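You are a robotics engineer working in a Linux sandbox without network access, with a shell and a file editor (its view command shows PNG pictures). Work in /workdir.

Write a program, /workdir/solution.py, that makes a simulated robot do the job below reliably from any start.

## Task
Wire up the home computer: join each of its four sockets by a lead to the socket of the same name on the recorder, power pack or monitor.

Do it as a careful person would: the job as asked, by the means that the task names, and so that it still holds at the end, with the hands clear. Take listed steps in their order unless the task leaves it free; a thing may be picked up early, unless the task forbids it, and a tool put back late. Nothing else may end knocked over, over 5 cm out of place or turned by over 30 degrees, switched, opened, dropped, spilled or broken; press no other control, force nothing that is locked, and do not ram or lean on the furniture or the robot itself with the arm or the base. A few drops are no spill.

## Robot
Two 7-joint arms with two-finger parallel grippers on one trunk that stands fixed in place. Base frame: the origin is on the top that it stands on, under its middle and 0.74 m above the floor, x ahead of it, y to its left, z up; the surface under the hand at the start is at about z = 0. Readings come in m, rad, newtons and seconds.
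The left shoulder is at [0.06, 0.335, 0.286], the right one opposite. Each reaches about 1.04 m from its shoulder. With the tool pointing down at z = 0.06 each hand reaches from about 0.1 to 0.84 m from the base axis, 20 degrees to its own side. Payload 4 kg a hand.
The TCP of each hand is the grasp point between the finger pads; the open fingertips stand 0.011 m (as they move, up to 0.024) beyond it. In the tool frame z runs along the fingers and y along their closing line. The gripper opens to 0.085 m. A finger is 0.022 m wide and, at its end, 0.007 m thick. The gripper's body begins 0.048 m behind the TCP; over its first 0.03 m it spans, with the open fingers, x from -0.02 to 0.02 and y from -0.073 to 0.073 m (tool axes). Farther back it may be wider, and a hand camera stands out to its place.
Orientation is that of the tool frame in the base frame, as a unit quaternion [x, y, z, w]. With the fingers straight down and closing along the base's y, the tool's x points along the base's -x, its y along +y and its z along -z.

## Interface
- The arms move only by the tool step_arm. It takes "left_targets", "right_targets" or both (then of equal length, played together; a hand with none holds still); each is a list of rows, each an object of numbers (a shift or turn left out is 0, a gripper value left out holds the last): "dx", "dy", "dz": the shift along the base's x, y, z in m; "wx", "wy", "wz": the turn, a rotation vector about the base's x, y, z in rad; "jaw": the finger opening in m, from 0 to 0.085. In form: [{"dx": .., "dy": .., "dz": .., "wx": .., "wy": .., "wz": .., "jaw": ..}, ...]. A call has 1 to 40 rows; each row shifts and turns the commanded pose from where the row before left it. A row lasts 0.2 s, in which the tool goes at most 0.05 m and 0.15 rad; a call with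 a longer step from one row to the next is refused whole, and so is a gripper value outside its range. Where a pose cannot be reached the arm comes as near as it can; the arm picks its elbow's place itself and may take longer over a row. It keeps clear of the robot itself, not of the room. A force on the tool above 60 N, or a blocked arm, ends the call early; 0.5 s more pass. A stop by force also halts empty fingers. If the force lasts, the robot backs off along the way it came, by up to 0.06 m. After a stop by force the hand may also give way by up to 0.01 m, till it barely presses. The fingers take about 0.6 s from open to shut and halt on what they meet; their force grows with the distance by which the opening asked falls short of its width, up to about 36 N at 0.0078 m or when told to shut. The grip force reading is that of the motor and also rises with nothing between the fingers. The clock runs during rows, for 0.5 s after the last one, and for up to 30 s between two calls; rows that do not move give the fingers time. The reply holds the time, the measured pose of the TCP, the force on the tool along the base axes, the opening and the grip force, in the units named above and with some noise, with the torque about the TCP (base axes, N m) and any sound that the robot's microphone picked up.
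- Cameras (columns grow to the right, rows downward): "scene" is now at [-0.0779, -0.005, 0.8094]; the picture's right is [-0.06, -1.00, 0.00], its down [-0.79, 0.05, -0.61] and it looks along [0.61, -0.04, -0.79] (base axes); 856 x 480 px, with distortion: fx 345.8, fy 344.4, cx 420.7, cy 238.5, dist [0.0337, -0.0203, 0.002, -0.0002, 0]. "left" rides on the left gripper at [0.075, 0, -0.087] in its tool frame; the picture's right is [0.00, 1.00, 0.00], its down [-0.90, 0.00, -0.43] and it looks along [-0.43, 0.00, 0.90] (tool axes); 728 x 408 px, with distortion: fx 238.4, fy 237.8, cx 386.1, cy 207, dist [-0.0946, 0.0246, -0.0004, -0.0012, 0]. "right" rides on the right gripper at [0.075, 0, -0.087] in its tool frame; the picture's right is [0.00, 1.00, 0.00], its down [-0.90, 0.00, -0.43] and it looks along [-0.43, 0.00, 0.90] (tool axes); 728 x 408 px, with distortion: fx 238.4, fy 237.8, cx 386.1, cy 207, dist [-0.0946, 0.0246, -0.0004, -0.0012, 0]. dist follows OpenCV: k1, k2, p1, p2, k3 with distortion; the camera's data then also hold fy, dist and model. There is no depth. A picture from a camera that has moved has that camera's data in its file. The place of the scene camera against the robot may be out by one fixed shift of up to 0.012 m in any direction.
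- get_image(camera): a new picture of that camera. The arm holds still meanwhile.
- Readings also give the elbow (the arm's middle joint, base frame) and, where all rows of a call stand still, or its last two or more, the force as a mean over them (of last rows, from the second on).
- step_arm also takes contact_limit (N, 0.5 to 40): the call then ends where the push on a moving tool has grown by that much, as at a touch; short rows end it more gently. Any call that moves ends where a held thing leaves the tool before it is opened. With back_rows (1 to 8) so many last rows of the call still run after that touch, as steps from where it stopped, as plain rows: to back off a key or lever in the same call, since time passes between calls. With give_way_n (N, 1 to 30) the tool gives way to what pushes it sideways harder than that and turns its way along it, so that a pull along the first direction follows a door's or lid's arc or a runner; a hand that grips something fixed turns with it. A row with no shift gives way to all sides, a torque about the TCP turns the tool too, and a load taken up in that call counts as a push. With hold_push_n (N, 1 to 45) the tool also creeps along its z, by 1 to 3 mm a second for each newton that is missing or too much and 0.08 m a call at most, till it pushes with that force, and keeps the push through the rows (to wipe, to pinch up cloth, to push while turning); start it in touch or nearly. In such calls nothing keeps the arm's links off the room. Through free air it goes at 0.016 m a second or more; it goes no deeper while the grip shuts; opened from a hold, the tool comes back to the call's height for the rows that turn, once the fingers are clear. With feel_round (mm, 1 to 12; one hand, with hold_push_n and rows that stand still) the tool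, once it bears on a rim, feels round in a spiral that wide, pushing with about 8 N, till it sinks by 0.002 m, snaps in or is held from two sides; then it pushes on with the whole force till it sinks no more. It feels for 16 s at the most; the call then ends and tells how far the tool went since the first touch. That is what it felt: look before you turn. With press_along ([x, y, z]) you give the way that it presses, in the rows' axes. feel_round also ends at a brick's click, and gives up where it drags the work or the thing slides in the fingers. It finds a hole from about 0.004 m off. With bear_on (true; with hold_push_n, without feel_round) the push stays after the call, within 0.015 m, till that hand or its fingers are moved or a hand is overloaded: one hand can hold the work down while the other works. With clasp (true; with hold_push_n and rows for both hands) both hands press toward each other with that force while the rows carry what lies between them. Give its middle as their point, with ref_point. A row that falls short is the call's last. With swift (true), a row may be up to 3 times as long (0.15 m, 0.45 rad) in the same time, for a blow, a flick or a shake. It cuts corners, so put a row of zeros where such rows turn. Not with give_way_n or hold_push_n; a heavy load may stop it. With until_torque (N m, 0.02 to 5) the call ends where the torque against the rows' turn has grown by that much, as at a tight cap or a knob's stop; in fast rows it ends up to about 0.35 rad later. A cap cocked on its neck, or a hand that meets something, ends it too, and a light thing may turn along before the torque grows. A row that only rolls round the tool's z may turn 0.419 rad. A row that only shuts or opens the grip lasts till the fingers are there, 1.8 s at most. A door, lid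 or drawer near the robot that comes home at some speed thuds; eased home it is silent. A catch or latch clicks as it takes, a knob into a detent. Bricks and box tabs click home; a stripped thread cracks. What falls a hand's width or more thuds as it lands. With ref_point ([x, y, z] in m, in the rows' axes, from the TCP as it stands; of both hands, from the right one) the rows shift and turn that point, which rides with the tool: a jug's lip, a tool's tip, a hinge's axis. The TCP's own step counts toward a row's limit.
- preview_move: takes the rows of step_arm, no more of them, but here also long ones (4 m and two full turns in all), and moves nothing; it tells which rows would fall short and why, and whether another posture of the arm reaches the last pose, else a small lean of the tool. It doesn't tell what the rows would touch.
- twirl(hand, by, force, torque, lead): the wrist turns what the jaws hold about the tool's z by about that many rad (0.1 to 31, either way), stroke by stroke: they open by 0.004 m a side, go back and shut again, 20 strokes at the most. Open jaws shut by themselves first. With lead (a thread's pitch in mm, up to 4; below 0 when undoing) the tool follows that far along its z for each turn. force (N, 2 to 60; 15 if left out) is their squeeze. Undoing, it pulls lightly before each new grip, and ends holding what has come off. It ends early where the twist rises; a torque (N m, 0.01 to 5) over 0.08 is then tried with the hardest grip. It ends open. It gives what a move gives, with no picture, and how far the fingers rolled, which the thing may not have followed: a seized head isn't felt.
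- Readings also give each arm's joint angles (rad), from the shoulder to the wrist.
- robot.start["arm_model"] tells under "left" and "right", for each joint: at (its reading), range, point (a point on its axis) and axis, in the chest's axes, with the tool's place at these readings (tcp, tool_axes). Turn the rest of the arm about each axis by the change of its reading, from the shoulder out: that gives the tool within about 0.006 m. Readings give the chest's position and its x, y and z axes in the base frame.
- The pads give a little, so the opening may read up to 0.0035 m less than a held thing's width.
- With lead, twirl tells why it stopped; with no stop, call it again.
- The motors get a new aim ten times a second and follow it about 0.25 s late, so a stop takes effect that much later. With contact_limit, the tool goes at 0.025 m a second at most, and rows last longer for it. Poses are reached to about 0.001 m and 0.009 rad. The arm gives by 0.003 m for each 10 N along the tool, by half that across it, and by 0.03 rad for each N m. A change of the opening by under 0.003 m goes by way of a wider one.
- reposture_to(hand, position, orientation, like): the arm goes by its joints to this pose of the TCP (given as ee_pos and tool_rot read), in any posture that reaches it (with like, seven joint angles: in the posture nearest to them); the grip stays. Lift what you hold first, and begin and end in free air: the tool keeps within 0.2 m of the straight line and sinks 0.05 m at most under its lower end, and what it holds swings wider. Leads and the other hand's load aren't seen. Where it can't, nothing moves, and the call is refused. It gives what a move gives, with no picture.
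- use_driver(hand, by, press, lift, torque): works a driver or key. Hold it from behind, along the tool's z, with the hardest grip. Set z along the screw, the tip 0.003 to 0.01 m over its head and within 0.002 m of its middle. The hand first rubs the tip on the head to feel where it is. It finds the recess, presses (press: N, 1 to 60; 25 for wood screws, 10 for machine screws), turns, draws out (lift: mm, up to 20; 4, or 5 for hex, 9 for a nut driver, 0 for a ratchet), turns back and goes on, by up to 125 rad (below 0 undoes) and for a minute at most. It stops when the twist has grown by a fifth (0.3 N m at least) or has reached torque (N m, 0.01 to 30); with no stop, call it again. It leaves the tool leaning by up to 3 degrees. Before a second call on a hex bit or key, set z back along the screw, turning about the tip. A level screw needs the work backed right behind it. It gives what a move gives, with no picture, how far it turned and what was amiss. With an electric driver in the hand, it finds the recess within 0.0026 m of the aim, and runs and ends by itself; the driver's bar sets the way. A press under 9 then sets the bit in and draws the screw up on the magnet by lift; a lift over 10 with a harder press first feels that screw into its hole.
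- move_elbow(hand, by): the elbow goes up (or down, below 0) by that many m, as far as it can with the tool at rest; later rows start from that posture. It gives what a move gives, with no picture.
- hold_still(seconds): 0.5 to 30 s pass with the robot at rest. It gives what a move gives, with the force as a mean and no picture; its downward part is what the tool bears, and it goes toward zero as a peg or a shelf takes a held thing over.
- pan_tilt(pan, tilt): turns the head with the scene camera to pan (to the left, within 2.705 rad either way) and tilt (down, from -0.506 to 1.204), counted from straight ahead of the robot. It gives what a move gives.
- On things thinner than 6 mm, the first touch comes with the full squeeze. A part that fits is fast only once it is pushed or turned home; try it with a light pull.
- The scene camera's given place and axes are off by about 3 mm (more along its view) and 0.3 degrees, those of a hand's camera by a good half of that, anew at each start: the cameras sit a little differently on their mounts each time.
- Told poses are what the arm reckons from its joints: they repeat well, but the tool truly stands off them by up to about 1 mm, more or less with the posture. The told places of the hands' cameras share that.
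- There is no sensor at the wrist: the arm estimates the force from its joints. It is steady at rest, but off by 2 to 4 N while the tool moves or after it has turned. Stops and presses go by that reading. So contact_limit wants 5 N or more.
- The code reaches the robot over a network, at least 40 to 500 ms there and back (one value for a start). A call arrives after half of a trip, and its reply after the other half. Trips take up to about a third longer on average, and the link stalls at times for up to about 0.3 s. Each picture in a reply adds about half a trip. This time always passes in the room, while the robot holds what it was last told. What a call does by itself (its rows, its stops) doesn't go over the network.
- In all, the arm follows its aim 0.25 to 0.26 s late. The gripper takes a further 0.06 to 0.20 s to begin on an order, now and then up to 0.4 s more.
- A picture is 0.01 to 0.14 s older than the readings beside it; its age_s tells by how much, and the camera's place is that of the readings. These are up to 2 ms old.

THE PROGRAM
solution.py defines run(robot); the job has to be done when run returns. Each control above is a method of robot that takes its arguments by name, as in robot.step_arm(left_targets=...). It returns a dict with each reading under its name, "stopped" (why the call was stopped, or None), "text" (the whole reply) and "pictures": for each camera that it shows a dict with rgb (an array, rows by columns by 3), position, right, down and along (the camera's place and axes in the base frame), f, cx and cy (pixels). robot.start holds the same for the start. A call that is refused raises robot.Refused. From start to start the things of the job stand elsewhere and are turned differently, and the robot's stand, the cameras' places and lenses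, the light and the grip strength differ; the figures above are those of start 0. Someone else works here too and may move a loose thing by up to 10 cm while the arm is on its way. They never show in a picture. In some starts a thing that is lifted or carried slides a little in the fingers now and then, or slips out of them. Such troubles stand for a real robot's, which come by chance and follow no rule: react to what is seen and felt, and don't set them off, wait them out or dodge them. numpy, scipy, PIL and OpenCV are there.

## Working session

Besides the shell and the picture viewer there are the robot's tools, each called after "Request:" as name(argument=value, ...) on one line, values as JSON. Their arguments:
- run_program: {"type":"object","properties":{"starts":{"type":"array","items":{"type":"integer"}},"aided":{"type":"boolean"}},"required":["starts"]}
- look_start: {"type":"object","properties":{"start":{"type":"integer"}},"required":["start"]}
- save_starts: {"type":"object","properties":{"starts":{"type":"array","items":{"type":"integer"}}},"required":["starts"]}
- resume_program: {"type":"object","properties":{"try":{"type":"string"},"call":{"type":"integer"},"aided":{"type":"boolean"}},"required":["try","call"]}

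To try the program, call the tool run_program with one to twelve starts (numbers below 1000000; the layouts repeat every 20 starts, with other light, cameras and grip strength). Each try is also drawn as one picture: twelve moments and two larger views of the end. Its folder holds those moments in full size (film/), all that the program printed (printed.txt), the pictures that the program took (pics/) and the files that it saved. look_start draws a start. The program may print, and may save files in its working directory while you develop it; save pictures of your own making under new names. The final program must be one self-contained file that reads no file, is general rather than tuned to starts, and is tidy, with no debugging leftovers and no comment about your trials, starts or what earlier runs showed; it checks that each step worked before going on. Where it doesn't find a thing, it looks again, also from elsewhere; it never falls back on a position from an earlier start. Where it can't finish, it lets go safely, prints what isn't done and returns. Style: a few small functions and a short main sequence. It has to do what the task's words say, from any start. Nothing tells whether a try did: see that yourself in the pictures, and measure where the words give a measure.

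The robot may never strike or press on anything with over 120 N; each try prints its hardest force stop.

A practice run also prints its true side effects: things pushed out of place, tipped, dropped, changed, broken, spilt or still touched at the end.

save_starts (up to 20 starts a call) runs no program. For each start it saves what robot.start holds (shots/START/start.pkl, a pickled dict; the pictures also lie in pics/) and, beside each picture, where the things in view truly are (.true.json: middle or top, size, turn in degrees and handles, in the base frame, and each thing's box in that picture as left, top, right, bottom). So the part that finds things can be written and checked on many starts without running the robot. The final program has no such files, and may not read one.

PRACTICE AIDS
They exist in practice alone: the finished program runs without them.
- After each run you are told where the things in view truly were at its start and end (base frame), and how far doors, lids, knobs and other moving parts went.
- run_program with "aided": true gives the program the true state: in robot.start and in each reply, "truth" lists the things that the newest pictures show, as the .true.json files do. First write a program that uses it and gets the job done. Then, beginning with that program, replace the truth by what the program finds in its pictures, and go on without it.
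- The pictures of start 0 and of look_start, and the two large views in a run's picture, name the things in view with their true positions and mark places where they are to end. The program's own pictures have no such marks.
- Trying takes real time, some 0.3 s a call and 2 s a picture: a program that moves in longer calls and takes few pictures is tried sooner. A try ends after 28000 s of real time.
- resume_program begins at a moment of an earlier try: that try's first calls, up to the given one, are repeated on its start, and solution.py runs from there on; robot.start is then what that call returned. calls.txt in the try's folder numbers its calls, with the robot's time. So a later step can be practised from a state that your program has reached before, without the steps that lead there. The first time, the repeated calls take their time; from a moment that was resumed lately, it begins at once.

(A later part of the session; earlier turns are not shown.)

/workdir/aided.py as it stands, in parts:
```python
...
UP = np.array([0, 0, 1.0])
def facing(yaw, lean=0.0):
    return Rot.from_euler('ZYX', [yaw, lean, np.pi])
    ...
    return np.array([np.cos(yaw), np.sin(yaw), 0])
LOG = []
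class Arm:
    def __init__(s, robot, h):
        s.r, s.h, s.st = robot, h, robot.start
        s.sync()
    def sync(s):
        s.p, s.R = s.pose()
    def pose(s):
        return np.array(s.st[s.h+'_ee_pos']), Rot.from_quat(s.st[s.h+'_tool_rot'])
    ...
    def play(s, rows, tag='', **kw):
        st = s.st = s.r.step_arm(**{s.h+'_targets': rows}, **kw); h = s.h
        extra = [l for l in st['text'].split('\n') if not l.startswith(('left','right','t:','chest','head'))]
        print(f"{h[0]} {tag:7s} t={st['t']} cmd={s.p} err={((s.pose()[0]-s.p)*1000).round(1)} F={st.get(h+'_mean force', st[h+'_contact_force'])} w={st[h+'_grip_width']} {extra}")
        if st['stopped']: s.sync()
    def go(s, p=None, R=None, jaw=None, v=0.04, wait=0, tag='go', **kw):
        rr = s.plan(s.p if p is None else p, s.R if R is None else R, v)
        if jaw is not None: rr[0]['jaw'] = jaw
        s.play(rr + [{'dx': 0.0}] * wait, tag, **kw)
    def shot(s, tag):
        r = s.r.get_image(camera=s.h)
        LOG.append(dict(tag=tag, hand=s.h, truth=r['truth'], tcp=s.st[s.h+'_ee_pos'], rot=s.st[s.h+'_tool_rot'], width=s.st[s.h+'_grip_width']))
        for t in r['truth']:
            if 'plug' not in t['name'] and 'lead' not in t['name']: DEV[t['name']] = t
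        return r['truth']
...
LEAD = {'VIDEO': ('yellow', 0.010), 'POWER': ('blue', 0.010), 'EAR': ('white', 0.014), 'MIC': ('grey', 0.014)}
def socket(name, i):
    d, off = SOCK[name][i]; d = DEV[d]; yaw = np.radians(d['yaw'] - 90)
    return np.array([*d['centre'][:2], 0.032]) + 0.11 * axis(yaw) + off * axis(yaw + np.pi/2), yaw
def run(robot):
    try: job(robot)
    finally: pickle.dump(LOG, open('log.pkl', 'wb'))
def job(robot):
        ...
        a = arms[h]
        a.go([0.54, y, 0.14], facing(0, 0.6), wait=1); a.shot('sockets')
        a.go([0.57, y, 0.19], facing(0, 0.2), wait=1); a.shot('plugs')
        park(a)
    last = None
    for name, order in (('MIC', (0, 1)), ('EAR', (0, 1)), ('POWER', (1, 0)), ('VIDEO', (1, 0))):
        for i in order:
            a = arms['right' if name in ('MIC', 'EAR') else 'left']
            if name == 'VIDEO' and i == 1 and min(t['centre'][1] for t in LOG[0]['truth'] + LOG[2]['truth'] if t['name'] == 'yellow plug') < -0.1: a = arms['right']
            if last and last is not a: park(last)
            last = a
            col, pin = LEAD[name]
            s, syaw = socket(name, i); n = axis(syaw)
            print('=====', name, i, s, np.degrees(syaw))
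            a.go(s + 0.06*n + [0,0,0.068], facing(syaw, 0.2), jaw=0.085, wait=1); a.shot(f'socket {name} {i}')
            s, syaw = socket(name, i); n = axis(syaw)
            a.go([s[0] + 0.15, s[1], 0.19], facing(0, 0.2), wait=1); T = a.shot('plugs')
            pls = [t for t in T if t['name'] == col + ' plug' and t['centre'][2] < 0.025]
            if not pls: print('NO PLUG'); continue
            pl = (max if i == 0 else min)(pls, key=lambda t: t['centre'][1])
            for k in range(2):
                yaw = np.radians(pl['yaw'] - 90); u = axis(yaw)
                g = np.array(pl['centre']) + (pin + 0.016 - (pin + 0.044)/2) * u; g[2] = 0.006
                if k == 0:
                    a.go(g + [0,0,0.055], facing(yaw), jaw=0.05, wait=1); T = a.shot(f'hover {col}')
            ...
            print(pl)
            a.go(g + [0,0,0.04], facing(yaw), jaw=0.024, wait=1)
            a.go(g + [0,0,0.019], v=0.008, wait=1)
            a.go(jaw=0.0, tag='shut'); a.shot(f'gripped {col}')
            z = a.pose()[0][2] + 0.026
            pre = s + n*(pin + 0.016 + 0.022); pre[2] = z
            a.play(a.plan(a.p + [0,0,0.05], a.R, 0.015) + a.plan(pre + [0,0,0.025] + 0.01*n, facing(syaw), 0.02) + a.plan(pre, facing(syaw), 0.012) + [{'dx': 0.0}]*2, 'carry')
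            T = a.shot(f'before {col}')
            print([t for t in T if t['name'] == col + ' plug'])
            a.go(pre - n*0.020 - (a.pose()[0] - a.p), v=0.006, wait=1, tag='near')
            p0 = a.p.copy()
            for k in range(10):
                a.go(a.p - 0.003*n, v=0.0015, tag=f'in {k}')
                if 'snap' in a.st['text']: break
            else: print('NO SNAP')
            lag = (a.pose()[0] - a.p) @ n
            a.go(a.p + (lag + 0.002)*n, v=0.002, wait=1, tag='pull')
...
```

View /workdir/tmp/a.png

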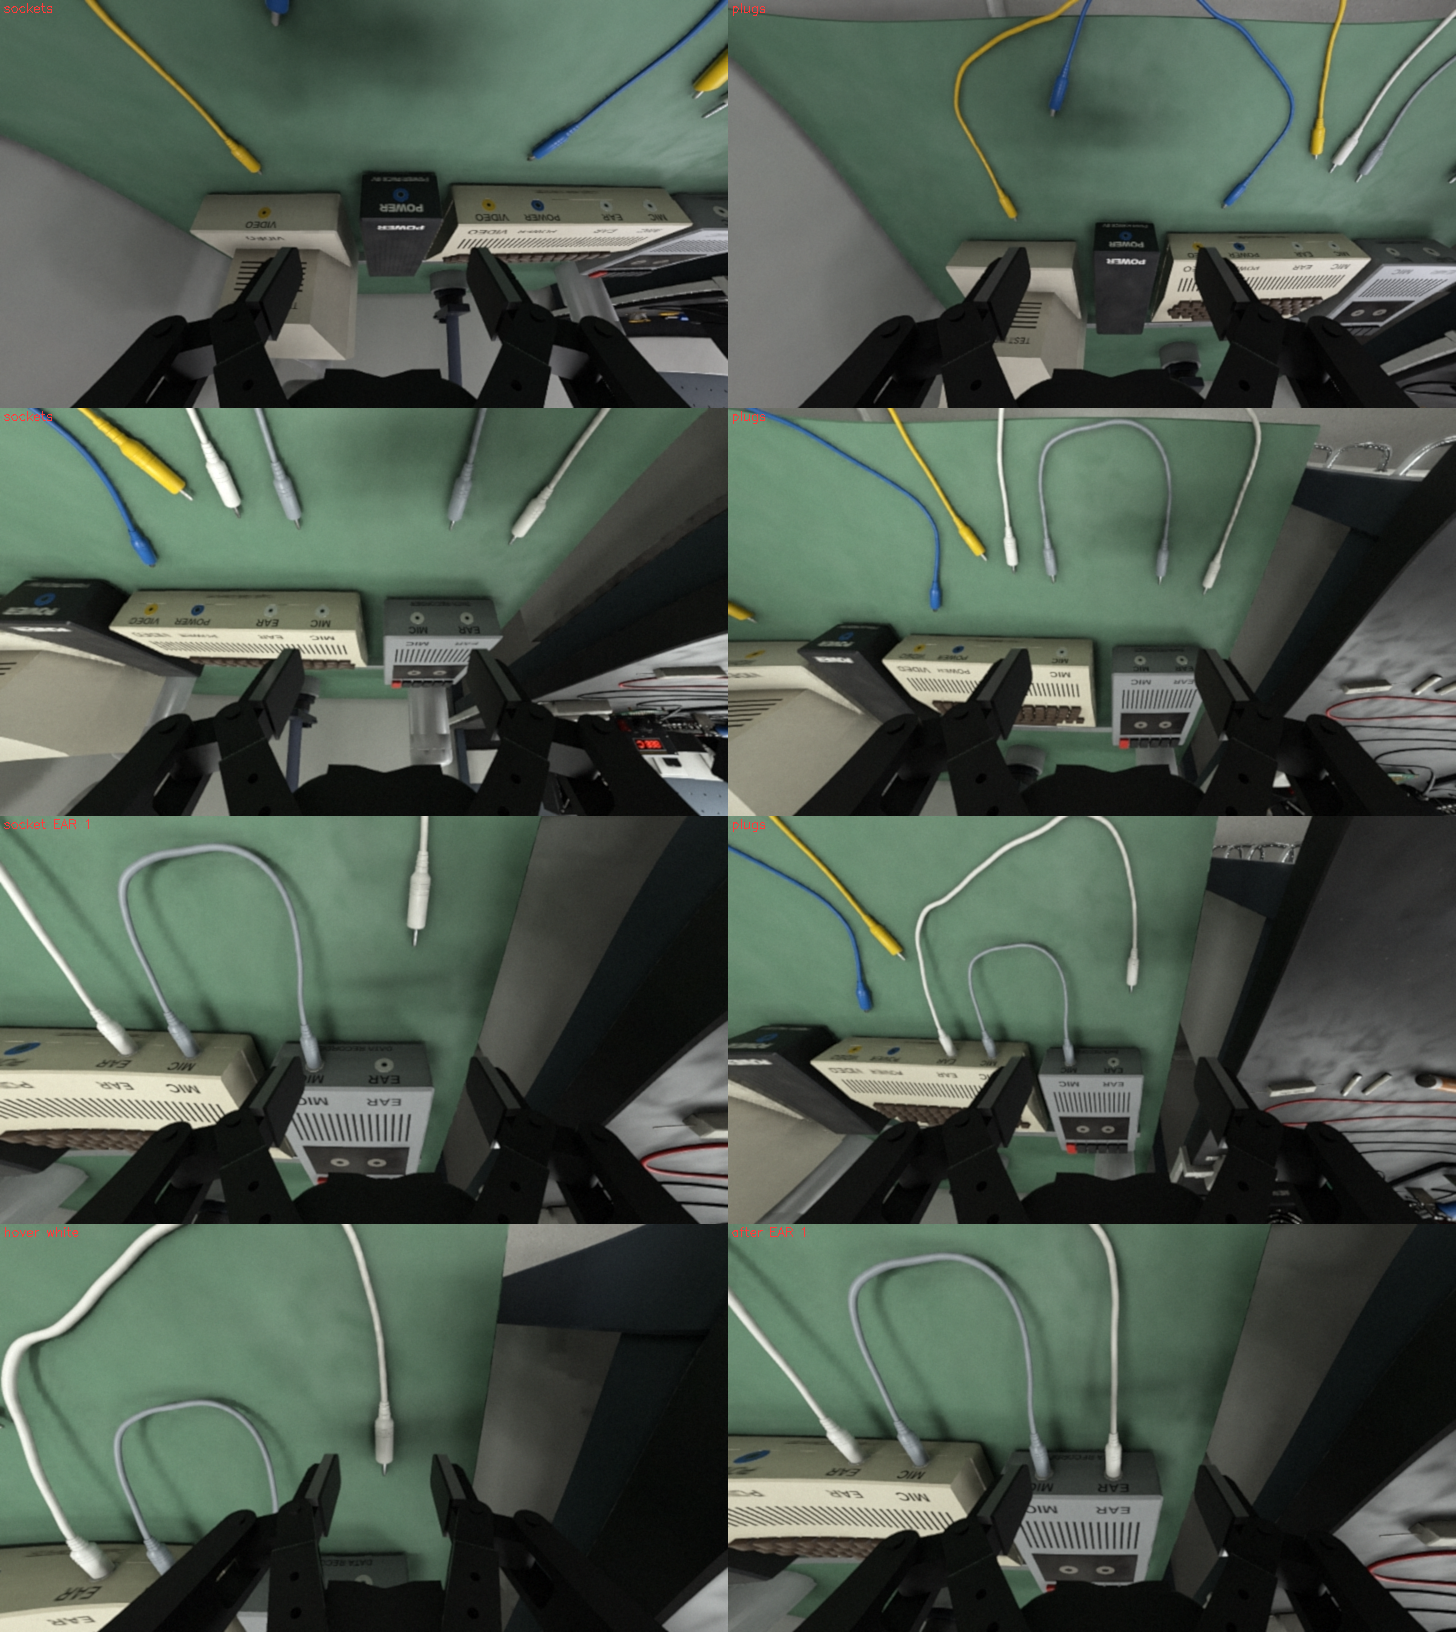

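```bash
cd /workdir; python3 - <<'EOF'
s=open('aided.py').read()
s=s.replace("""if not l.startswith(('left','right','t:','chest','head'))]""","""if not l.startswith(('left_','right_','left joints','right joints','t:','chest','head', 'stops so'))]""")
s=s.replace("""        if st['stopped']: s.sync()
""","""        if st['stopped'] or (tag in ('go', 'park') and np.linalg.norm(s.pose()[0]-s.p) > 0.004): s.sync(); print('SYNC')
        elif tag in ('go','park') and 0: pass
""")
s=s.replace("""    def shot(s, tag):""","""    def stretch(s, p, R):
        return np.asarray(p) - 0.31*R.apply(UP) - [0.06, 0.335 if s.h == 'left' else -0.335, 0.286]
    def reachable(s, p, R):
        p = np.array(p, float)
        while np.linalg.norm(s.stretch(p, R)) > 0.715:
            d = s.stretch(p, R); d[2] = 0; p -= 0.005*d/np.linalg.norm(d)
        return p
    def shot(s, tag):""")
s=s.replace("a.go([s[0] + 0.15, s[1], 0.19], facing(0, 0.2), wait=1)","a.go(a.reachable([s[0] + 0.15, s[1], 0.19], facing(0, 0.2)), facing(0, 0.2), wait=1)")
s=s.replace("""            if name == 'VIDEO' and i == 1 and min(t['centre'][1] for t in LOG[0]['truth'] + LOG[2]['truth'] if t['name'] == 'yellow plug') < -0.1: a = arms['right']
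""","""            if i == 1 and name in ('VIDEO', 'POWER') and min(t['centre'][1] for t in LOG[1]['truth'] + LOG[3]['truth'] if t['name'] == LEAD[name][0] + ' plug') + socket(name, i)[0][1] < -0.06: a = arms['right']
""")
s=s.replace("print([t for t in T if t['name'] == col + ' plug'])","print('held', [(t['centre'], t['yaw'], t['tilt']) for t in T if t['name'] == col + ' plug'])")
s=s.replace("    finally: pickle.dump(LOG, open('log.pkl', 'wb'))","    finally: pickle.dump(LOG, open('log.pkl', 'wb')); open('out.txt','w').write('\\n'.join(OUT))")
s=s.replace("LOG = []","LOG = []\nOUT = []\n_print = print\ndef print(*a):\n    OUT.append(' '.join(map(str, a)))\n    if 'NO ' in OUT[-1] or 'SYNC' in OUT[-1]: _print(OUT[-1])")
open('aided.py','w').write(s)
EOF
cp aided.py solution.py
```

```text
(no output)
```

Request:
run_program(starts=[1,2,5,6,8,10,11,12,13,18], aided=true)

```text
start 1: the program ran to its end; ended at 256 s after 220 calls; force stops 0; side effects: none; picture: runs/007_start1/film.png
truly, at the start (base frame, m): white lead middle [0.637, -0.236, 0.002]; white plug middle [0.512, -0.115, 0.006], turned 90.0 degrees; white plug middle [0.511, -0.355, 0.006], turned 90.0 degrees; grey lead middle [0.616, -0.287, 0.003]; grey plug middle [0.554, -0.193, 0.006], turned 69.0 degrees; grey plug middle [0.506, -0.314, 0.006], turned 69.0 degrees; blue lead middle [0.684, 0.063, -0.004]; blue plug middle [0.617, -0.082, 0.006], turned 104.0 degrees; blue plug middle [0.556, 0.159, 0.006], turned 104.0 degrees; yellow lead middle [0.66, 0.136, 0.002]; yellow plug middle [0.539, -0.076, 0.006], turned 90.0 degrees; yellow plug middle [0.54, 0.319, 0.006], turned 90.0 degrees; data recorder middle [0.304, -0.302, 0.033], turned 91.0 degrees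; power resistor middle [0.448, -0.515, 0.115], turned 98.0 degrees; power pack middle [0.3, 0.165, 0.031], turned 89.0 degrees; test monitor middle [0.307, 0.332, 0.095], turned 89.0 degrees
truly, at the end (base frame, m): white lead middle [0.547, -0.212, 0.012]; white plug middle [0.424, -0.102, 0.032], turned 91.0 degrees; white plug middle [0.422, -0.331, 0.032], turned 92.0 degrees; grey lead middle [0.515, -0.217, 0.019]; grey plug middle [0.425, -0.161, 0.032], turned 91.0 degrees; grey plug middle [0.42, -0.271, 0.032], turned 90.0 degrees; blue lead middle [0.537, 0.082, 0.014]; blue plug middle [0.424, -0.011, 0.032], turned 91.0 degrees; blue plug middle [0.427, 0.162, 0.032], turned 89.0 degrees; yellow lead middle [0.559, 0.174, 0.013]; yellow plug middle [0.423, 0.048, 0.032], turned 91.0 degrees; yellow plug middle [0.436, 0.329, 0.032], turned 89.0 degrees; power resistor middle [0.448, -0.515, 0.115], turned 98.0 degrees; test monitor middle [0.307, 0.332, 0.095], turned 89.0 degrees; fuse middle [0.45, -0.585, 0.113], turned -175.0 degrees; data recorder middle [0.296, -0.304, 0.033], turned 91.0 degrees
SYNC

start 2: the program ran to its end; ended at 311 s after 219 calls; force stops 0; side effects: none; picture: runs/007_start2/film.png
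truly, at the start (base frame, m): white lead middle [0.602, -0.26, 0.002]; white plug middle [0.493, -0.125, 0.006], turned 83.0 degrees; white plug middle [0.464, -0.363, 0.006], turned 83.0 degrees; grey lead middle [0.578, -0.247, 0.003]; grey plug middle [0.49, -0.177, 0.006], turned 86.0 degrees; grey plug middle [0.482, -0.306, 0.006], turned 86.0 degrees; blue lead middle [0.62, 0.211, 0.005]; blue plug middle [0.586, 0.052, 0.007], turned 120.0 degrees; blue plug middle [0.473, 0.272, 0.006], turned 116.0 degrees; yellow lead middle [0.613, 0.171, 0.002]; yellow plug middle [0.483, -0.029, 0.006], turned 91.0 degrees; yellow plug middle [0.479, 0.366, 0.006], turned 86.0 degrees; power pack middle [0.313, 0.166, 0.031], turned 93.0 degrees; test monitor middle [0.305, 0.335, 0.095], turned 87.0 degrees; power resistor middle [0.448, -0.515, 0.115], turned 98.0 degrees; data recorder middle [0.304, -0.299, 0.033], turned 94.0 degrees
truly, at the end (base frame, m): white lead middle [0.553, -0.204, 0.012]; white plug middle [0.431, -0.092, 0.032], turned 90.0 degrees; white plug middle [0.425, -0.324, 0.032], turned 94.0 degrees; grey lead middle [0.519, -0.208, 0.018]; grey plug middle [0.432, -0.152, 0.032], turned 90.0 degrees; grey plug middle [0.421, -0.264, 0.032], turned 93.0 degrees; blue lead middle [0.547, 0.088, 0.013]; blue plug middle [0.434, -0.002, 0.031], turned 91.0 degrees; blue plug middle [0.439, 0.173, 0.032], turned 93.0 degrees; yellow lead middle [0.588, 0.184, 0.01]; yellow plug middle [0.432, 0.058, 0.032], turned 90.0 degrees; yellow plug middle [0.432, 0.327, 0.032], turned 87.0 degrees; power resistor middle [0.448, -0.515, 0.115], turned 98.0 degrees; test monitor middle [0.305, 0.335, 0.095], turned 87.0 degrees; fuse middle [0.45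, -0.585, 0.113], turned -175.0 degrees; data recorder middle [0.298, -0.301, 0.033], turned 93.0 degrees

start 5: the program ran to its end; ended at 319 s after 219 calls; force stops 0; side effects: none; picture: runs/007_start5/film.png
truly, at the start (base frame, m): white lead middle [0.606, -0.282, -0.001]; white plug middle [0.487, -0.157, 0.006], turned 87.0 degrees; white plug middle [0.475, -0.395, 0.006], turned 87.0 degrees; grey lead middle [0.546, -0.308, 0.003]; grey plug middle [0.477, -0.219, 0.006], turned 73.0 degrees; grey plug middle [0.439, -0.343, 0.006], turned 73.0 degrees; blue lead middle [0.586, 0.119, 0.003]; blue plug middle [0.529, -0.03, 0.007], turned 109.0 degrees; blue plug middle [0.451, 0.207, 0.006], turned 109.0 degrees; yellow lead middle [0.557, 0.065, 0.003]; yellow plug middle [0.402, -0.117, 0.006], turned 83.0 degrees; yellow plug middle [0.449, 0.275, 0.006], turned 83.0 degrees; power resistor middle [0.398, -0.565, 0.115], turned 98.0 degrees; data recorder middle [0.26, -0.36, 0.033], turned 94.0 degrees; power pack middle [0.268, 0.119, 0.031], turned 85.0 degrees; test monitor middle [0.253, 0.286, 0.095], turned 88.0 degrees
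truly, at the end (base frame, m): white lead middle [0.502, -0.259, 0.012]; white plug middle [0.372, -0.147, 0.032], turned 91.0 degrees; white plug middle [0.382, -0.378, 0.032], turned 95.0 degrees; grey lead middle [0.468, -0.259, 0.018]; grey plug middle [0.374, -0.207, 0.032], turned 91.0 degrees; grey plug middle [0.378, -0.319, 0.032], turned 94.0 degrees; blue lead middle [0.495, 0.031, 0.014]; blue plug middle [0.373, -0.057, 0.032], turned 91.0 degrees; blue plug middle [0.395, 0.108, 0.032], turned 85.0 degrees; yellow lead middle [0.5, 0.078, 0.012]; yellow plug middle [0.372, 0.003, 0.032], turned 91.0 degrees; yellow plug middle [0.38, 0.282, 0.032], turned 88.0 degrees; power resistor middle [0.398, -0.565, 0.115], turned 98.0 degrees; test monitor middle [0.253, 0.286, 0.095], turned 88.0 degrees; data recorder middle [0.255, -0.359, 0.033], turned 95.0 degrees; fuse middle [0.4, -0.635, 0.113], turned -175.0 degrees

start 6: the program ran to its end; ended at 285 s after 227 calls; force stops 0; side effects: none; picture: runs/007_start6/film.png
truly, at the start (base frame, m): white lead middle [0.632, -0.352, 0.002]; white plug middle [0.551, -0.199, 0.006], turned 72.0 degrees; white plug middle [0.476, -0.427, 0.006], turned 72.0 degrees; grey lead middle [0.568, -0.272, 0.003]; grey plug middle [0.475, -0.205, 0.006], turned 91.0 degrees; grey plug middle [0.477, -0.335, 0.006], turned 91.0 degrees; blue lead middle [0.575, 0.116, 0.002]; blue plug middle [0.465, -0.001, 0.006], turned 86.0 degrees; blue plug middle [0.484, 0.248, 0.006], turned 86.0 degrees; yellow lead middle [0.661, 0.086, -0.01]; yellow plug middle [0.503, -0.094, 0.006], turned 86.0 degrees; yellow plug middle [0.551, 0.295, 0.006], turned 83.0 degrees; data recorder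 middle [0.295, -0.348, 0.033], turned 90.0 degrees; home computer middle [0.308, -0.106, 0.032], turned 91.0 degrees; power pack middle [0.295, 0.115, 0.031], turned 90.0 degrees; test monitor middle [0.295, 0.273, 0.095], turned 90.0 degrees
truly, at the end (base frame, m): white lead middle [0.551, -0.265, 0.012]; white plug middle [0.433, -0.151, 0.032], turned 90.0 degrees; white plug middle [0.419, -0.378, 0.032], turned 90.0 degrees; grey lead middle [0.519, -0.271, 0.018]; grey plug middle [0.434, -0.211, 0.032], turned 91.0 degrees; grey plug middle [0.42, -0.318, 0.032], turned 90.0 degrees; blue lead middle [0.548, 0.035, 0.009]; blue plug middle [0.466, -0.006, 0.006], turned 52.0 degrees; blue plug middle [0.422, 0.115, 0.032], turned 90.0 degrees; yellow lead middle [0.623, 0.123, 0.007]; yellow plug middle [0.524, -0.042, 0.01], turned 88.0 degrees; yellow plug middle [0.423, 0.273, 0.032], turned 90.0 degrees; power resistor middle [0.448, -0.565, 0.115], turned 98.0 degrees; test monitor middle [0.295, 0.273, 0.095], turned 90.0 degrees; data recorder middle [0.294, -0.348, 0.033], turned 90.0 degrees; fuse middle [0.45, -0.635, 0.113], turned -175.0 degrees
SYNC
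SYNC
SYNC
SYNC
NO SNAP
SYNC
SYNC
NO SNAP
SYNC
SYNC

start 8: the program ran to its end; ended at 273 s after 221 calls; force stops 0; side effects: none; picture: runs/007_start8/film.png
truly, at the start (base frame, m): white lead middle [0.666, -0.255, 0.004]; white plug middle [0.524, -0.157, 0.006], turned 99.0 degrees; white plug middle [0.561, -0.393, 0.006], turned 99.0 degrees; grey lead middle [0.681, -0.221, 0.003]; grey plug middle [0.568, -0.217, 0.006], turned 124.0 degrees; grey plug middle [0.639, -0.325, 0.006], turned 123.0 degrees; blue lead middle [0.729, 0.042, -0.004]; blue plug middle [0.605, -0.075, 0.006], turned 88.0 degrees; blue plug middle [0.656, 0.175, 0.006], turned 85.0 degrees; yellow lead middle [0.679, 0.115, 0.002]; yellow plug middle [0.59, -0.109, 0.006], turned 105.0 degrees; yellow plug middle [0.518, 0.28, 0.006], turned 102.0 degrees; power resistor middle [0.498, -0.565, 0.115], turned 98.0 degrees; data recorder middle [0.358, -0.349, 0.033], turned 91.0 degrees; power pack middle [0.345, 0.115, 0.031], turned 90.0 degrees; fuse middle [0.5, -0.635, 0.113], turned -175.0 degrees
truly, at the end (base frame, m): white lead middle [0.596, -0.259, 0.012]; white plug middle [0.469, -0.148, 0.032], turned 90.0 degrees; white plug middle [0.472, -0.378, 0.032], turned 91.0 degrees; grey lead middle [0.562, -0.263, 0.018]; grey plug middle [0.469, -0.208, 0.032], turned 90.0 degrees; grey plug middle [0.47, -0.319, 0.032], turned 90.0 degrees; blue lead middle [0.583, 0.027, 0.015]; blue plug middle [0.472, -0.058, 0.032], turned 90.0 degrees; blue plug middle [0.472, 0.115, 0.032], turned 90.0 degrees; yellow lead middle [0.605, 0.134, 0.011]; yellow plug middle [0.473, 0.002, 0.032], turned 90.0 degrees; yellow plug middle [0.477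, 0.285, 0.032], turned 87.0 degrees; test monitor middle [0.35, 0.292, 0.095], turned 87.0 degrees; power resistor middle [0.498, -0.565, 0.115], turned 98.0 degrees; data recorder middle [0.345, -0.348, 0.033], turned 90.0 degrees; fuse middle [0.5, -0.635, 0.113], turned -175.0 degrees
NO SNAP

start 10: the program ran to its end; ended at 261 s after 220 calls; force stops 0; side effects: none; picture: runs/007_start10/film.png
truly, at the start (base frame, m): white lead middle [0.64, -0.21, 0.002]; white plug middle [0.482, -0.139, 0.006], turned 110.0 degrees; white plug middle [0.563, -0.365, 0.006], turned 110.0 degrees; grey lead middle [0.557, -0.232, 0.003]; grey plug middle [0.452, -0.193, 0.006], turned 105.0 degrees; grey plug middle [0.486, -0.318, 0.006], turned 105.0 degrees; blue lead middle [0.622, 0.135, 0.002]; blue plug middle [0.544, -0.005, 0.006], turned 100.0 degrees; blue plug middle [0.502, 0.241, 0.006], turned 100.0 degrees; yellow lead middle [0.654, 0.118, -0.002]; yellow plug middle [0.482, -0.046, 0.006], turned 78.0 degrees; yellow plug middle [0.565, 0.339, 0.006], turned 78.0 degrees; power pack middle [0.324, 0.161, 0.031], turned 87.0 degrees; test monitor middle [0.299, 0.317, 0.095], turned 89.0 degrees; data recorder middle [0.297, -0.305, 0.033], turned 93.0 degrees; home computer middle [0.295, -0.052, 0.032], turned 90.0 degrees
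truly, at the end (base frame, m): white lead middle [0.562, -0.208, 0.008]; white plug middle [0.45, -0.103, 0.006], turned 97.0 degrees; white plug middle [0.423, -0.329, 0.032], turned 93.0 degrees; grey lead middle [0.49, -0.19, 0.019]; grey plug middle [0.422, -0.149, 0.032], turned 90.0 degrees; grey plug middle [0.421, -0.269, 0.032], turned 93.0 degrees; blue lead middle [0.547, 0.068, 0.014]; blue plug middle [0.422, 0.001, 0.032], turned 89.0 degrees; blue plug middle [0.45, 0.155, 0.032], turned 87.0 degrees; yellow lead middle [0.58, 0.175, 0.011]; yellow plug middle [0.421, 0.061, 0.032], turned 90.0 degrees; yellow plug middle [0.426, 0.315, 0.032], turned 89.0 degrees; power resistor middle [0.448, -0.515, 0.115], turned 98.0 degrees; test monitor middle [0.299, 0.317, 0.095], turned 89.0 degrees; fuse middle [0.45, -0.585, 0.113], turned -175.0 degrees; data recorder middle [0.297, -0.305, 0.033], turned 93.0 degrees
NO SNAP
SYNC
SYNC

start 11: the program ran to its end; ended at 304 s after 227 calls; force stops 1, the hardest at 60 N; side effects: none; picture: runs/007_start11/film.png
truly, at the start (base frame, m): white lead middle [0.614, -0.221, 0.003]; white plug middle [0.459, -0.139, 0.006], turned 106.0 degrees; white plug middle [0.526, -0.369, 0.006], turned 108.0 degrees; grey lead middle [0.632, -0.191, 0.003]; grey plug middle [0.573, -0.098, 0.006], turned 69.0 degrees; grey plug middle [0.519, -0.216, 0.006], turned 71.0 degrees; blue lead middle [0.601, 0.138, 0.002]; blue plug middle [0.471, 0.025, 0.006], turned 88.0 degrees; blue plug middle [0.529, 0.26, 0.006], turned 92.0 degrees; yellow lead middle [0.639, 0.153, 0.001]; yellow plug middle [0.478, -0.022, 0.006], turned 86.0 degrees; yellow plug middle [0.516, 0.371, 0.006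], turned 75.0 degrees; power pack middle [0.311, 0.164, 0.031], turned 92.0 degrees; home computer middle [0.295, -0.052, 0.032], turned 90.0 degrees; power resistor middle [0.448, -0.515, 0.115], turned 98.0 degrees; data recorder middle [0.295, -0.297, 0.033], turned 90.0 degrees
truly, at the end (base frame, m): white lead middle [0.551, -0.229, 0.008]; white plug middle [0.419, -0.097, 0.032], turned 90.0 degrees; white plug middle [0.486, -0.409, 0.006], turned 113.0 degrees; grey lead middle [0.512, -0.213, 0.017]; grey plug middle [0.42, -0.157, 0.032], turned 90.0 degrees; grey plug middle [0.42, -0.268, 0.032], turned 89.0 degrees; blue lead middle [0.484, 0.099, 0.043]; blue plug middle [0.424, -0.002, 0.032], turned 101.0 degrees; blue plug middle [0.438, 0.168, 0.032], turned 92.0 degrees; yellow lead middle [0.582, 0.18, 0.01]; yellow plug middle [0.425, 0.052, 0.032], turned 88.0 degrees; yellow plug middle [0.434, 0.337, 0.032], turned 89.0 degrees; power resistor middle [0.448, -0.515, 0.115], turned 98.0 degrees; test monitor middle [0.306, 0.34, 0.095], turned 89.0 degrees; fuse middle [0.45, -0.585, 0.113], turned -175.0 degrees; data recorder middle [0.295, -0.297, 0.033], turned 90.0 degrees
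SYNC
SYNC
SYNC
SYNC
SYNC
NO SNAP
SYNC
NO SNAP

start 12: the program ran to its end; ended at 244 s after 220 calls; force stops 0; side effects: none; picture: runs/007_start12/film.png
truly, at the start (base frame, m): white lead middle [0.616, -0.236, 0.002]; white plug middle [0.485, -0.123, 0.006], turned 93.0 degrees; white plug middle [0.497, -0.362, 0.006], turned 93.0 degrees; grey lead middle [0.666, -0.169, 0.004]; grey plug middle [0.585, -0.092, 0.006], turned 82.0 degrees; grey plug middle [0.566, -0.22, 0.006], turned 82.0 degrees; blue lead middle [0.573, 0.175, 0.002]; blue plug middle [0.485, 0.041, 0.006], turned 95.0 degrees; blue plug middle [0.461, 0.29, 0.006], turned 95.0 degrees; yellow lead middle [0.632, 0.165, 0.002]; yellow plug middle [0.5, -0.034, 0.006], turned 91.0 degrees; yellow plug middle [0.495, 0.361, 0.006], turned 91.0 degrees; data recorder middle [0.301, -0.297, 0.033], turned 91.0 degrees; power pack middle [0.295, 0.165, 0.031], turned 90.0 degrees; power resistor middle [0.448, -0.515, 0.115], turned 98.0 degrees; home computer middle [0.301, -0.049, 0.032], turned 92.0 degrees
truly, at the end (base frame, m): white lead middle [0.548, -0.204, 0.012]; white plug middle [0.423, -0.091, 0.032], turned 91.0 degrees; white plug middle [0.422, -0.323, 0.032], turned 92.0 degrees; grey lead middle [0.515, -0.206, 0.018]; grey plug middle [0.425, -0.151, 0.032], turned 91.0 degrees; grey plug middle [0.422, -0.263, 0.032], turned 91.0 degrees; blue lead middle [0.534, 0.085, 0.014]; blue plug middle [0.424, -0.001, 0.032], turned 91.0 degrees; blue plug middle [0.422, 0.166, 0.032], turned 90.0 degrees; yellow lead middle [0.582, 0.178, 0.01]; yellow plug middle [0.423, 0.059, 0.032], turned 91.0 degrees; yellow plug middle [0.427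, 0.312, 0.032], turned 87.0 degrees; power resistor middle [0.448, -0.515, 0.115], turned 98.0 degrees; test monitor middle [0.3, 0.318, 0.095], turned 87.0 degrees; fuse middle [0.45, -0.585, 0.113], turned -175.0 degrees; data recorder middle [0.296, -0.297, 0.033], turned 92.0 degrees

start 13: the program ran to its end; ended at 247 s after 219 calls; force stops 0; side effects: none; picture: runs/007_start13/film.png
truly, at the start (base frame, m): white lead middle [0.615, -0.24, 0.003]; white plug middle [0.491, -0.124, 0.006], turned 89.0 degrees; white plug middle [0.488, -0.363, 0.006], turned 94.0 degrees; grey lead middle [0.618, -0.26, 0.003]; grey plug middle [0.535, -0.184, 0.006], turned 83.0 degrees; grey plug middle [0.519, -0.313, 0.006], turned 84.0 degrees; blue lead middle [0.617, 0.134, 0.002]; blue plug middle [0.485, 0.043, 0.006], turned 73.0 degrees; blue plug middle [0.556, 0.282, 0.006], turned 73.0 degrees; yellow lead middle [0.648, 0.15, 0.0]; yellow plug middle [0.485, -0.024, 0.006], turned 81.0 degrees; yellow plug middle [0.546, 0.366, 0.006], turned 81.0 degrees; power pack middle [0.356, 0.169, 0.031], turned 92.0 degrees; test monitor middle [0.307, 0.341, 0.095], turned 83.0 degrees; power resistor middle [0.448, -0.515, 0.115], turned 98.0 degrees; home computer middle [0.31, -0.044, 0.032], turned 88.0 degrees
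truly, at the end (base frame, m): white lead middle [0.554, -0.195, 0.012]; white plug middle [0.439, -0.06, 0.032], turned 94.0 degrees; white plug middle [0.432, -0.328, 0.032], turned 90.0 degrees; grey lead middle [0.526, -0.193, 0.02]; grey plug middle [0.443, -0.119, 0.032], turned 94.0 degrees; grey plug middle [0.433, -0.269, 0.032], turned 90.0 degrees; blue lead middle [0.526, 0.093, 0.015]; blue plug middle [0.419, 0.089, 0.023], turned 69.0 degrees; blue plug middle [0.482, 0.174, 0.032], turned 92.0 degrees; yellow lead middle [0.599, 0.173, 0.007]; yellow plug middle [0.462, 0.079, 0.006], turned 60.0 degrees; yellow plug middle [0.434, 0.324, 0.032], turned 83.0 degrees; power resistor middle [0.448, -0.515, 0.115], turned 98.0 degrees; test monitor middle [0.306, 0.341, 0.095], turned 83.0 degrees; fuse middle [0.45, -0.585, 0.113], turned -175.0 degrees; data recorder middle [0.307, -0.298, 0.033], turned 90.0 degrees
NO SNAP

start 18: the program ran to its end; ended at 252 s after 219 calls; force stops 0; side effects: none; picture: runs/007_start18/film.png
truly, at the start (base frame, m): white lead middle [0.578, -0.326, 0.002]; white plug middle [0.453, -0.206, 0.006], turned 90.0 degrees; white plug middle [0.452, -0.446, 0.006], turned 90.0 degrees; grey lead middle [0.548, -0.342, 0.003]; grey plug middle [0.48, -0.253, 0.006], turned 73.0 degrees; grey plug middle [0.441, -0.377, 0.006], turned 73.0 degrees; blue lead middle [0.531, 0.059, 0.002]; blue plug middle [0.443, -0.075, 0.006], turned 96.0 degrees; blue plug middle [0.418, 0.174, 0.006], turned 96.0 degrees; yellow lead middle [0.612, 0.003, -0.004]; yellow plug middle [0.426, -0.146, 0.006], turned 73.0 degrees; yellow plug middle [0.542, 0.231, 0.006], turned 74.0 degrees;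 power resistor middle [0.398, -0.615, 0.115], turned 98.0 degrees; fuse middle [0.4, -0.685, 0.113], turned -175.0 degrees; fuse middle [0.4, -0.715, 0.113], turned 170.0 degrees; battery cell middle [0.405, -0.78, 0.117], turned 78.0 degrees
truly, at the end (base frame, m): white lead middle [0.503, -0.299, 0.012]; white plug middle [0.37, -0.197, 0.032], turned 90.0 degrees; white plug middle [0.382, -0.414, 0.032], turned 93.0 degrees; grey lead middle [0.467, -0.301, 0.019]; grey plug middle [0.37, -0.257, 0.032], turned 90.0 degrees; grey plug middle [0.378, -0.354, 0.032], turned 93.0 degrees; blue lead middle [0.489, -0.019, 0.014]; blue plug middle [0.372, -0.107, 0.032], turned 90.0 degrees; blue plug middle [0.387, 0.072, 0.032], turned 93.0 degrees; yellow lead middle [0.532, 0.071, 0.011]; yellow plug middle [0.372, -0.047, 0.032], turned 90.0 degrees; yellow plug middle [0.381, 0.217, 0.032], turned 90.0 degrees; power resistor middle [0.398, -0.615, 0.115], turned 98.0 degrees; test monitor middle [0.254, 0.217, 0.095], turned 90.0 degrees; data recorder middle [0.255, -0.39, 0.033], turned 93.0 degrees; home computer middle [0.244, -0.152, 0.032], turned 90.0 degrees
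```

```bash
cd /workdir; for s in 6 8 10 11 13; do echo "######## $s"; python3 - <<EOF
import re
t=open('runs/007_start$s/out.txt').read().split('=====')
for b in t[1:]:
    if 'NO SNAP' in b or 'stopped' in b or 'thud' in b:
        L=b.split('\n'); print('=====',L[0])
        for l in L[1:]:
            if re.search(r' in [0-7] | ease | open ',l) and 'heard' not in l and 'stopped' not in l: continue
            if l.startswith('{'): l=re.sub(r"'size.*?\], ",'',l)
            print(re.sub(r't=\S+ cmd=','',l)[:200])
EOF
done | head -120
```

```text
######## 6
=====  POWER 1 [ 0.417 -0.061  0.032] 0.0
r go      [ 0.477 -0.061  0.1  ] err=[ 1.  -0.6  1.3] F=[1.9, 2.7, 2.0] w=0.0852 []
r go      [ 0.567 -0.061  0.19 ] err=[-44.6  -2.4 -43.9] F=[2.4, 4.2, 3.2] w=0.0852 ['right hand out of reach, approached as far as the arm can: row 3 (row 3: joint 1 at its end (1 is at the shoulder)
SYNC
r go      [ 0.464  -0.0009  0.061 ] err=[ 46.  -48.8  64.5] F=[1.2, 3.1, 1.8] w=0.0504 ['right hand out of reach, approached as far as the arm can: row 2 (row 2: joint 1 at its end (1 is at the should
SYNC
{'name': 'blue plug', 'centre': [0.465, -0.001, 0.006], 'yaw': 86.0, 'tilt': 90, 'foot_top_z': [0.0, 0.012]}
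r go      [ 0.464  -0.0009  0.046 ] err=[ 40.  -42.5  67.8] F=[1.9, 2.2, 3.1] w=0.0244 ['right hand out of reach, approached as far as the arm can: row 1 (row 1: joint 1 at its end (1 is at the should
SYNC
r go      [ 0.464  -0.0009  0.025 ] err=[ 37.9 -41.4  83.2] F=[1.6, 3.3, 2.4] w=0.0244 ['right hand out of reach, approached as far as the arm can: row 2 (row 2: joint 1 at its end (1 is at the should
SYNC
r shut    [ 0.5019 -0.0423  0.1082] err=[0.  0.1 0. ] F=[1.77, 3.23, 2.24] w=0.0 []
r carry   [ 0.465  -0.061   0.1342] err=[-0.1  0.5  0.1] F=[2.66, 4.27, 2.09] w=0.0 []
held [([0.465, -0.001, 0.006], 86.0, 90), ([0.484, 0.248, 0.006], 86.0, 90)]
r near    [ 0.4451 -0.0615  0.1341] err=[ 0.4  0.2 -0. ] F=[3.1, 3.5, 1.7] w=0.0 []
r in 8    [ 0.4181 -0.0615  0.1341] err=[0.3 0.4 0.3] F=[2.9, 3.0, 1.2] w=0.0 []
r in 9    [ 0.4151 -0.0615  0.1341] err=[0.7 0.1 0.1] F=[2.6, 3.4, 1.4] w=0.0 []
NO SNAP
r pull    [ 0.4178 -0.0615  0.1341] err=[0.3 0.5 0.1] F=[2.6, 2.7, 1.7] w=0.0 []
r go      [ 0.4208 -0.0615  0.1691] err=[0.5 0.7 1.1] F=[1.2, 2.9, 1.1] w=0.03 []
r go      [ 0.477 -0.061  0.1  ] err=[0.4 0.6 0.3] F=[1.8, 3.3, 2.0] w=0.0852 []
seat error [array([ 31.,  60., -26.]), array([ 50., 309., -26.])]
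r park    [ 0.5  -0.33  0.28] err=[1.8 1.1 0.1] F=[2.5, 3.1, 2.3] w=0.0852 []

=====  VIDEO 1 [ 0.417 -0.001  0.032] 0.0
r go      [ 0.477 -0.001  0.1  ] err=[  4.6 -45.   25.7] F=[1.6, 3.7, 1.1] w=0.0852 ['right hand out of reach, approached as far as the arm can: row 9 (row 9: joint 1 at its end (1 is at the shoulder)
SYNC
r go      [ 0.567 -0.001  0.19 ] err=[-80.7 -43.5 -62.3] F=[0.0, 2.6, 0.9] w=0.0852 ['right hand out of reach, approached as far as the arm can: row 1 (row 1: joint 1 at its end (1 is at the shoulder)
SYNC
r go      [ 0.502  -0.0939  0.061 ] err=[ 0.2 -0.5  0. ] F=[1.7, 3.4, 3.4] w=0.0504 []
{'name': 'yellow plug', 'centre': [0.503, -0.094, 0.006], 'yaw': 86.0, 'tilt': 90, 'foot_top_z': [-0.001, 0.013]}
r go      [ 0.502  -0.0939  0.046 ] err=[-0.1 -0.3  0.5] F=[1.4, 3.7, 2.5] w=0.0244 []
r go      [ 0.502  -0.0939  0.025 ] err=[ 0.1 -0.2  0.3] F=[0.8, 4.1, 2.0] w=0.0244 []
r shut    [ 0.502  -0.0939  0.025 ] err=[ 0.1 -0.2  0.4] F=[0.89, 4.01, 1.91] w=0.012 []
r carry   [ 0.465  -0.001   0.0514] err=[ 21.2 -35.1  24.6] F=[2.0, 2.3, 2.1] w=0.012 ['right hand out of reach, approached as far as the arm can: row 8 (row 8: joint 1 at its end (1 is at the shoulde
held [([0.487, -0.036, 0.057], 88.0, 90), ([0.551, 0.294, 0.006], 82.0, 90)]
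r near    [0.4238 0.0341 0.0268] err=[ 61.9 -70.2  48.7] F=[2.0, 2.3, 2.1] w=0.012 ['right hand out of reach, approached as far as the arm can: row 1 (row 1: joint 1 at its end (1 is at the shoulder);
r in 8    [0.3968 0.0341 0.0268] err=[ 61.3 -70.1  48.8] F=[1.7, 3.7, 0.7] w=0.012 []
r in 9    [0.3938 0.0341 0.0268] err=[ 61.1 -69.4  48.3] F=[2.2, 3.4, 1.5] w=0.012 []
NO SNAP
r pull    [0.4569 0.0341 0.0268] err=[ 61.4 -72.   47.8] F=[1.2, 3.9, 2.6] w=0.012 []
r go      [0.4599 0.0341 0.0618] err=[ 60.5 -72.1  48.4] F=[2.3, 2.5, 0.8] w=0.0304 []
SYNC
r go      [ 0.477 -0.001  0.1  ] err=[ 44.7 -37.2  10.1] F=[1.9, 2.4, 0.9] w=0.0852 ['right hand out of reach, approached as far as the arm can: row 1 (row 1: joint 1 at its end (1 is at the shoulder)
SYNC
seat error [array([ 90., -37., -22.]), array([117., 293., -26.])]
r park    [ 0.5  -0.33  0.28] err=[0.5 0.5 0.5] F=[1.2, 3.4, 2.8] w=0.0852 []

######## 8
=====  EAR 1 [ 0.4675 -0.3771  0.032 ] 1.0
r go      [ 0.5275 -0.376   0.1   ] err=[1.1 0.8 1.9] F=[0.4, 3.8, 0.2] w=0.0852 []
r go      [ 0.6175 -0.3771  0.19  ] err=[1.  0.5 2. ] F=[0.9, 3.0, 0.3] w=0.0852 []
r go      [ 0.562  -0.3938  0.061 ] err=[ 1.  -0.3  1.4] F=[1.0, 1.4, 0.2] w=0.0504 []
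{'name': 'white plug', 'centre': [0.561, -0.394, 0.006], 'yaw': 99.0, 'tilt': 90, 'foot_top_z': [0.0, 0.012]}
r go      [ 0.562  -0.3938  0.046 ] err=[1.6 0.6 1.8] F=[-1.2, 1.8, 0.2] w=0.0244 []
r go      [ 0.562  -0.3938  0.025 ] err=[0.8 0.1 1.7] F=[1.6, 3.2, 0.1] w=0.0244 []
r shut    [ 0.562  -0.3938  0.025 ] err=[0.7 0.3 1.6] F=[1.03, 3.4, 0.05] w=0.0116 []
r carry   [ 0.5195 -0.3762  0.0526] err=[ 1.1 -0.   1.7] F=[1.95, 2.42, -0.62] w=0.0116 []
held [([0.469, -0.148, 0.032], 90.0, 90), ([0.519, -0.377, 0.034], 91.0, 90)]
r near    [ 0.4984 -0.3765  0.0509] err=[0.8 0.4 2. ] F=[0.8, 1.7, -1.8] w=0.0116 []
r in 8    [ 0.4714 -0.377   0.0509] err=[ 3.5 -0.5  2.3] F=[6.3, 2.6, -3.1] w=0.0116 []
r in 9    [ 0.4684 -0.377   0.0509] err=[ 4.4 -0.4  2.1] F=[7.0, 2.4, -2.9] w=0.0116 []
NO SNAP
r pull    [ 0.4748 -0.3769  0.0509] err=[-1.6 -0.5  1.6] F=[-2.8, 3.2, 1.2] w=0.0116 []
r go      [ 0.4778 -0.3768  0.0859] err=[0.7 0.2 2. ] F=[-0.4, 3.2, -1.5] w=0.03 []
r go      [ 0.5275 -0.376   0.1   ] err=[0.5 0.6 1.8] F=[-1.2, 3.2, -1.0] w=0.0852 []
seat error [array([ -1., 230.,   0.]), array([2., 0., 0.])]

######## 10
=====  EAR 0 [ 0.404 -0.098  0.032] 0.0
r go      [ 0.464 -0.098  0.1  ] err=[ 1.9 -0.8  1.2] F=[-5.3, 0.7, -4.6] w=0.0848 []
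r go      [ 0.554 -0.098  0.19 ] err=[ 1.6 -1.3  1.1] F=[-6.7, 0.6, -6.2] w=0.0848 []
r go      [ 0.4829 -0.1387  0.061 ] err=[ 1.2 -0.5  2.1] F=[-4.1, 0.1, -4.6] w=0.0499 []
{'name': 'white plug', 'centre': [0.482, -0.139, 0.006], 'yaw': 110.0, 'tilt': 90, 'foot_top_z': [0.0, 0.012]}
r go      [ 0.4829 -0.1387  0.046 ] err=[ 1.5 -0.7  1.6] F=[-4.5, -0.6, -4.6] w=0.024 []
r go      [ 0.4829 -0.1387  0.025 ] err=[ 1.8 -0.9  2.9] F=[-5.7, 0.2, 0.0] w=0.024 []
r shut    [ 0.4829 -0.1387  0.025 ] err=[ 2.  -1.4  3. ] F=[-5.01, -0.72, -0.44] w=0.0127 []
r carry   [ 0.456 -0.098  0.054] err=[ 5.7 -3.2  3.3] F=[1.33, -4.05, -4.25] w=0.0127 []
held [([0.459, -0.1, 0.036], 89.0, 90), ([0.563, -0.365, 0.006], 110.0, 90)]
r near    [ 0.4303 -0.0948  0.0507] err=[17.1 -6.4  5.1] F=[17.7, -10.9, -4.7] w=0.0127 []
r in 8    [ 0.4033 -0.0948  0.0507] err=[27.2 -8.5  7. ] F=[33.3, -15.0, -6.2] w=0.0127 []
r in 9    [ 0.4003 -0.0948  0.0507] err=[29.4 -8.5  7.1] F=[35.9, -15.7, -6.0] w=0.0127 []
NO SNAP
r pull    [ 0.4317 -0.0948  0.0507] err=[10.  -5.3  3.5] F=[5.5, -9.1, -4.8] w=0.0124 []
r go      [ 0.4347 -0.0948  0.0857] err=[ 8.  -5.5 -0.9] F=[4.3, -6.6, -13.5] w=0.0312 []
SYNC
r go      [ 0.464 -0.098  0.1  ] err=[-5.6  4.1  2. ] F=[-6.7, 0.6, -5.2] w=0.0848 []
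SYNC
seat error [array([ 30., -13., -26.]), array([ 143., -275.,  -26.])]

######## 11
=====  EAR 1 [ 0.405 -0.327  0.032] 0.0
r go      [ 0.465 -0.327  0.1  ] err=[-0.6 -0.5 -0.8] F=[0.4, -3.1, -1.6] w=0.0853 []
r go      [ 0.555 -0.327  0.19 ] err=[-0.5  0.8 -0.7] F=[0.4, -4.8, -1.8] w=0.0853 []
r go      [ 0.4879 -0.4076  0.061 ] err=[ 7.  13.2  9.4] F=[5.4, 17.9, 13.9] w=0.0496 []
SYNC
{'name': 'white plug', 'centre': [0.487, -0.408, 0.006], 'yaw': 113.0, 'tilt': 90, 'foot_top_z': [0.0, 0.013]}
r go      [ 0.4879 -0.4076  0.046 ] err=[ 5.5 11.8 20.1] F=[-0.9, -1.5, -2.9] w=0.0448 ['stopped in row 2 (right hand): the force on the tool passed its limit at 60 N (the readings are from after the 
SYNC
r go      [ 0.4879 -0.4076  0.025 ] err=[ 7.2 12.6 11.5] F=[0.2, 17.6, 15.0] w=0.0461 []
SYNC
r shut    [ 0.4951 -0.395   0.0365] err=[ 0.1 -1.7 -1.6] F=[1.4, 16.07, 14.35] w=0.0 []
r carry   [ 0.457  -0.327   0.0609] err=[ -6.2 -12.5 -10.5] F=[1.35, -3.8, -1.64] w=0.0 []
held [([0.419, -0.097, 0.032], 90.0, 90), ([0.487, -0.408, 0.006], 113.0, 90)]
r near    [ 0.4432 -0.3145  0.0714] err=[ -5.7 -12.7 -10. ] F=[1.7, -3.9, -1.0] w=0.0 []
r in 8    [ 0.4162 -0.3145  0.0714] err=[ -1.3 -13.6 -10.1] F=[10.1, -3.8, -2.1] w=0.0 []
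r in 9    [ 0.4132 -0.3145  0.0714] err=[  1.6 -13.7 -10. ] F=[14.6, -4.2, -2.8] w=0.0 []
NO SNAP
r pull    [ 0.4168 -0.3145  0.0714] err=[ -1.9 -13.6 -10.1] F=[10.1, -4.1, -2.4] w=0.0 []
r go      [ 0.4198 -0.3145  0.1064] err=[ -6.4 -13.2 -10.5] F=[-0.4, -4.0, -2.0] w=0.03 []
SYNC
r go      [ 0.465 -0.327  0.1  ] err=[0.1 0.3 0.6] F=[0.4, -3.5, -1.2] w=0.0853 []
seat error [array([ -1., 230.,   0.]), array([ 66., -82., -26.])]
r park    [ 0.5  -0.33  0.28] err=[ 0.4  1.  -0.5] F=[0.3, -3.3, -2.8] w=0.0853 []

=====  VIDEO 1 [0.404 0.053 0.032] 0.0
l go      [0.464 0.053 0.1  ] err=[ 0.7 -0.1  1.3] F=[-2.9, -0.6, 0.6] w=0.0848 []
l go      [0.554 0.053 0.19 ] err=[0.2 0.3 1.3] F=[-4.2, -1.1, 0.6] w=0.0848 []
l go      [ 0.477  -0.0219  0.061 ] err=[1.  0.  0.7] F=[-4.1, -1.4, 0.6] w=0.05 []
```

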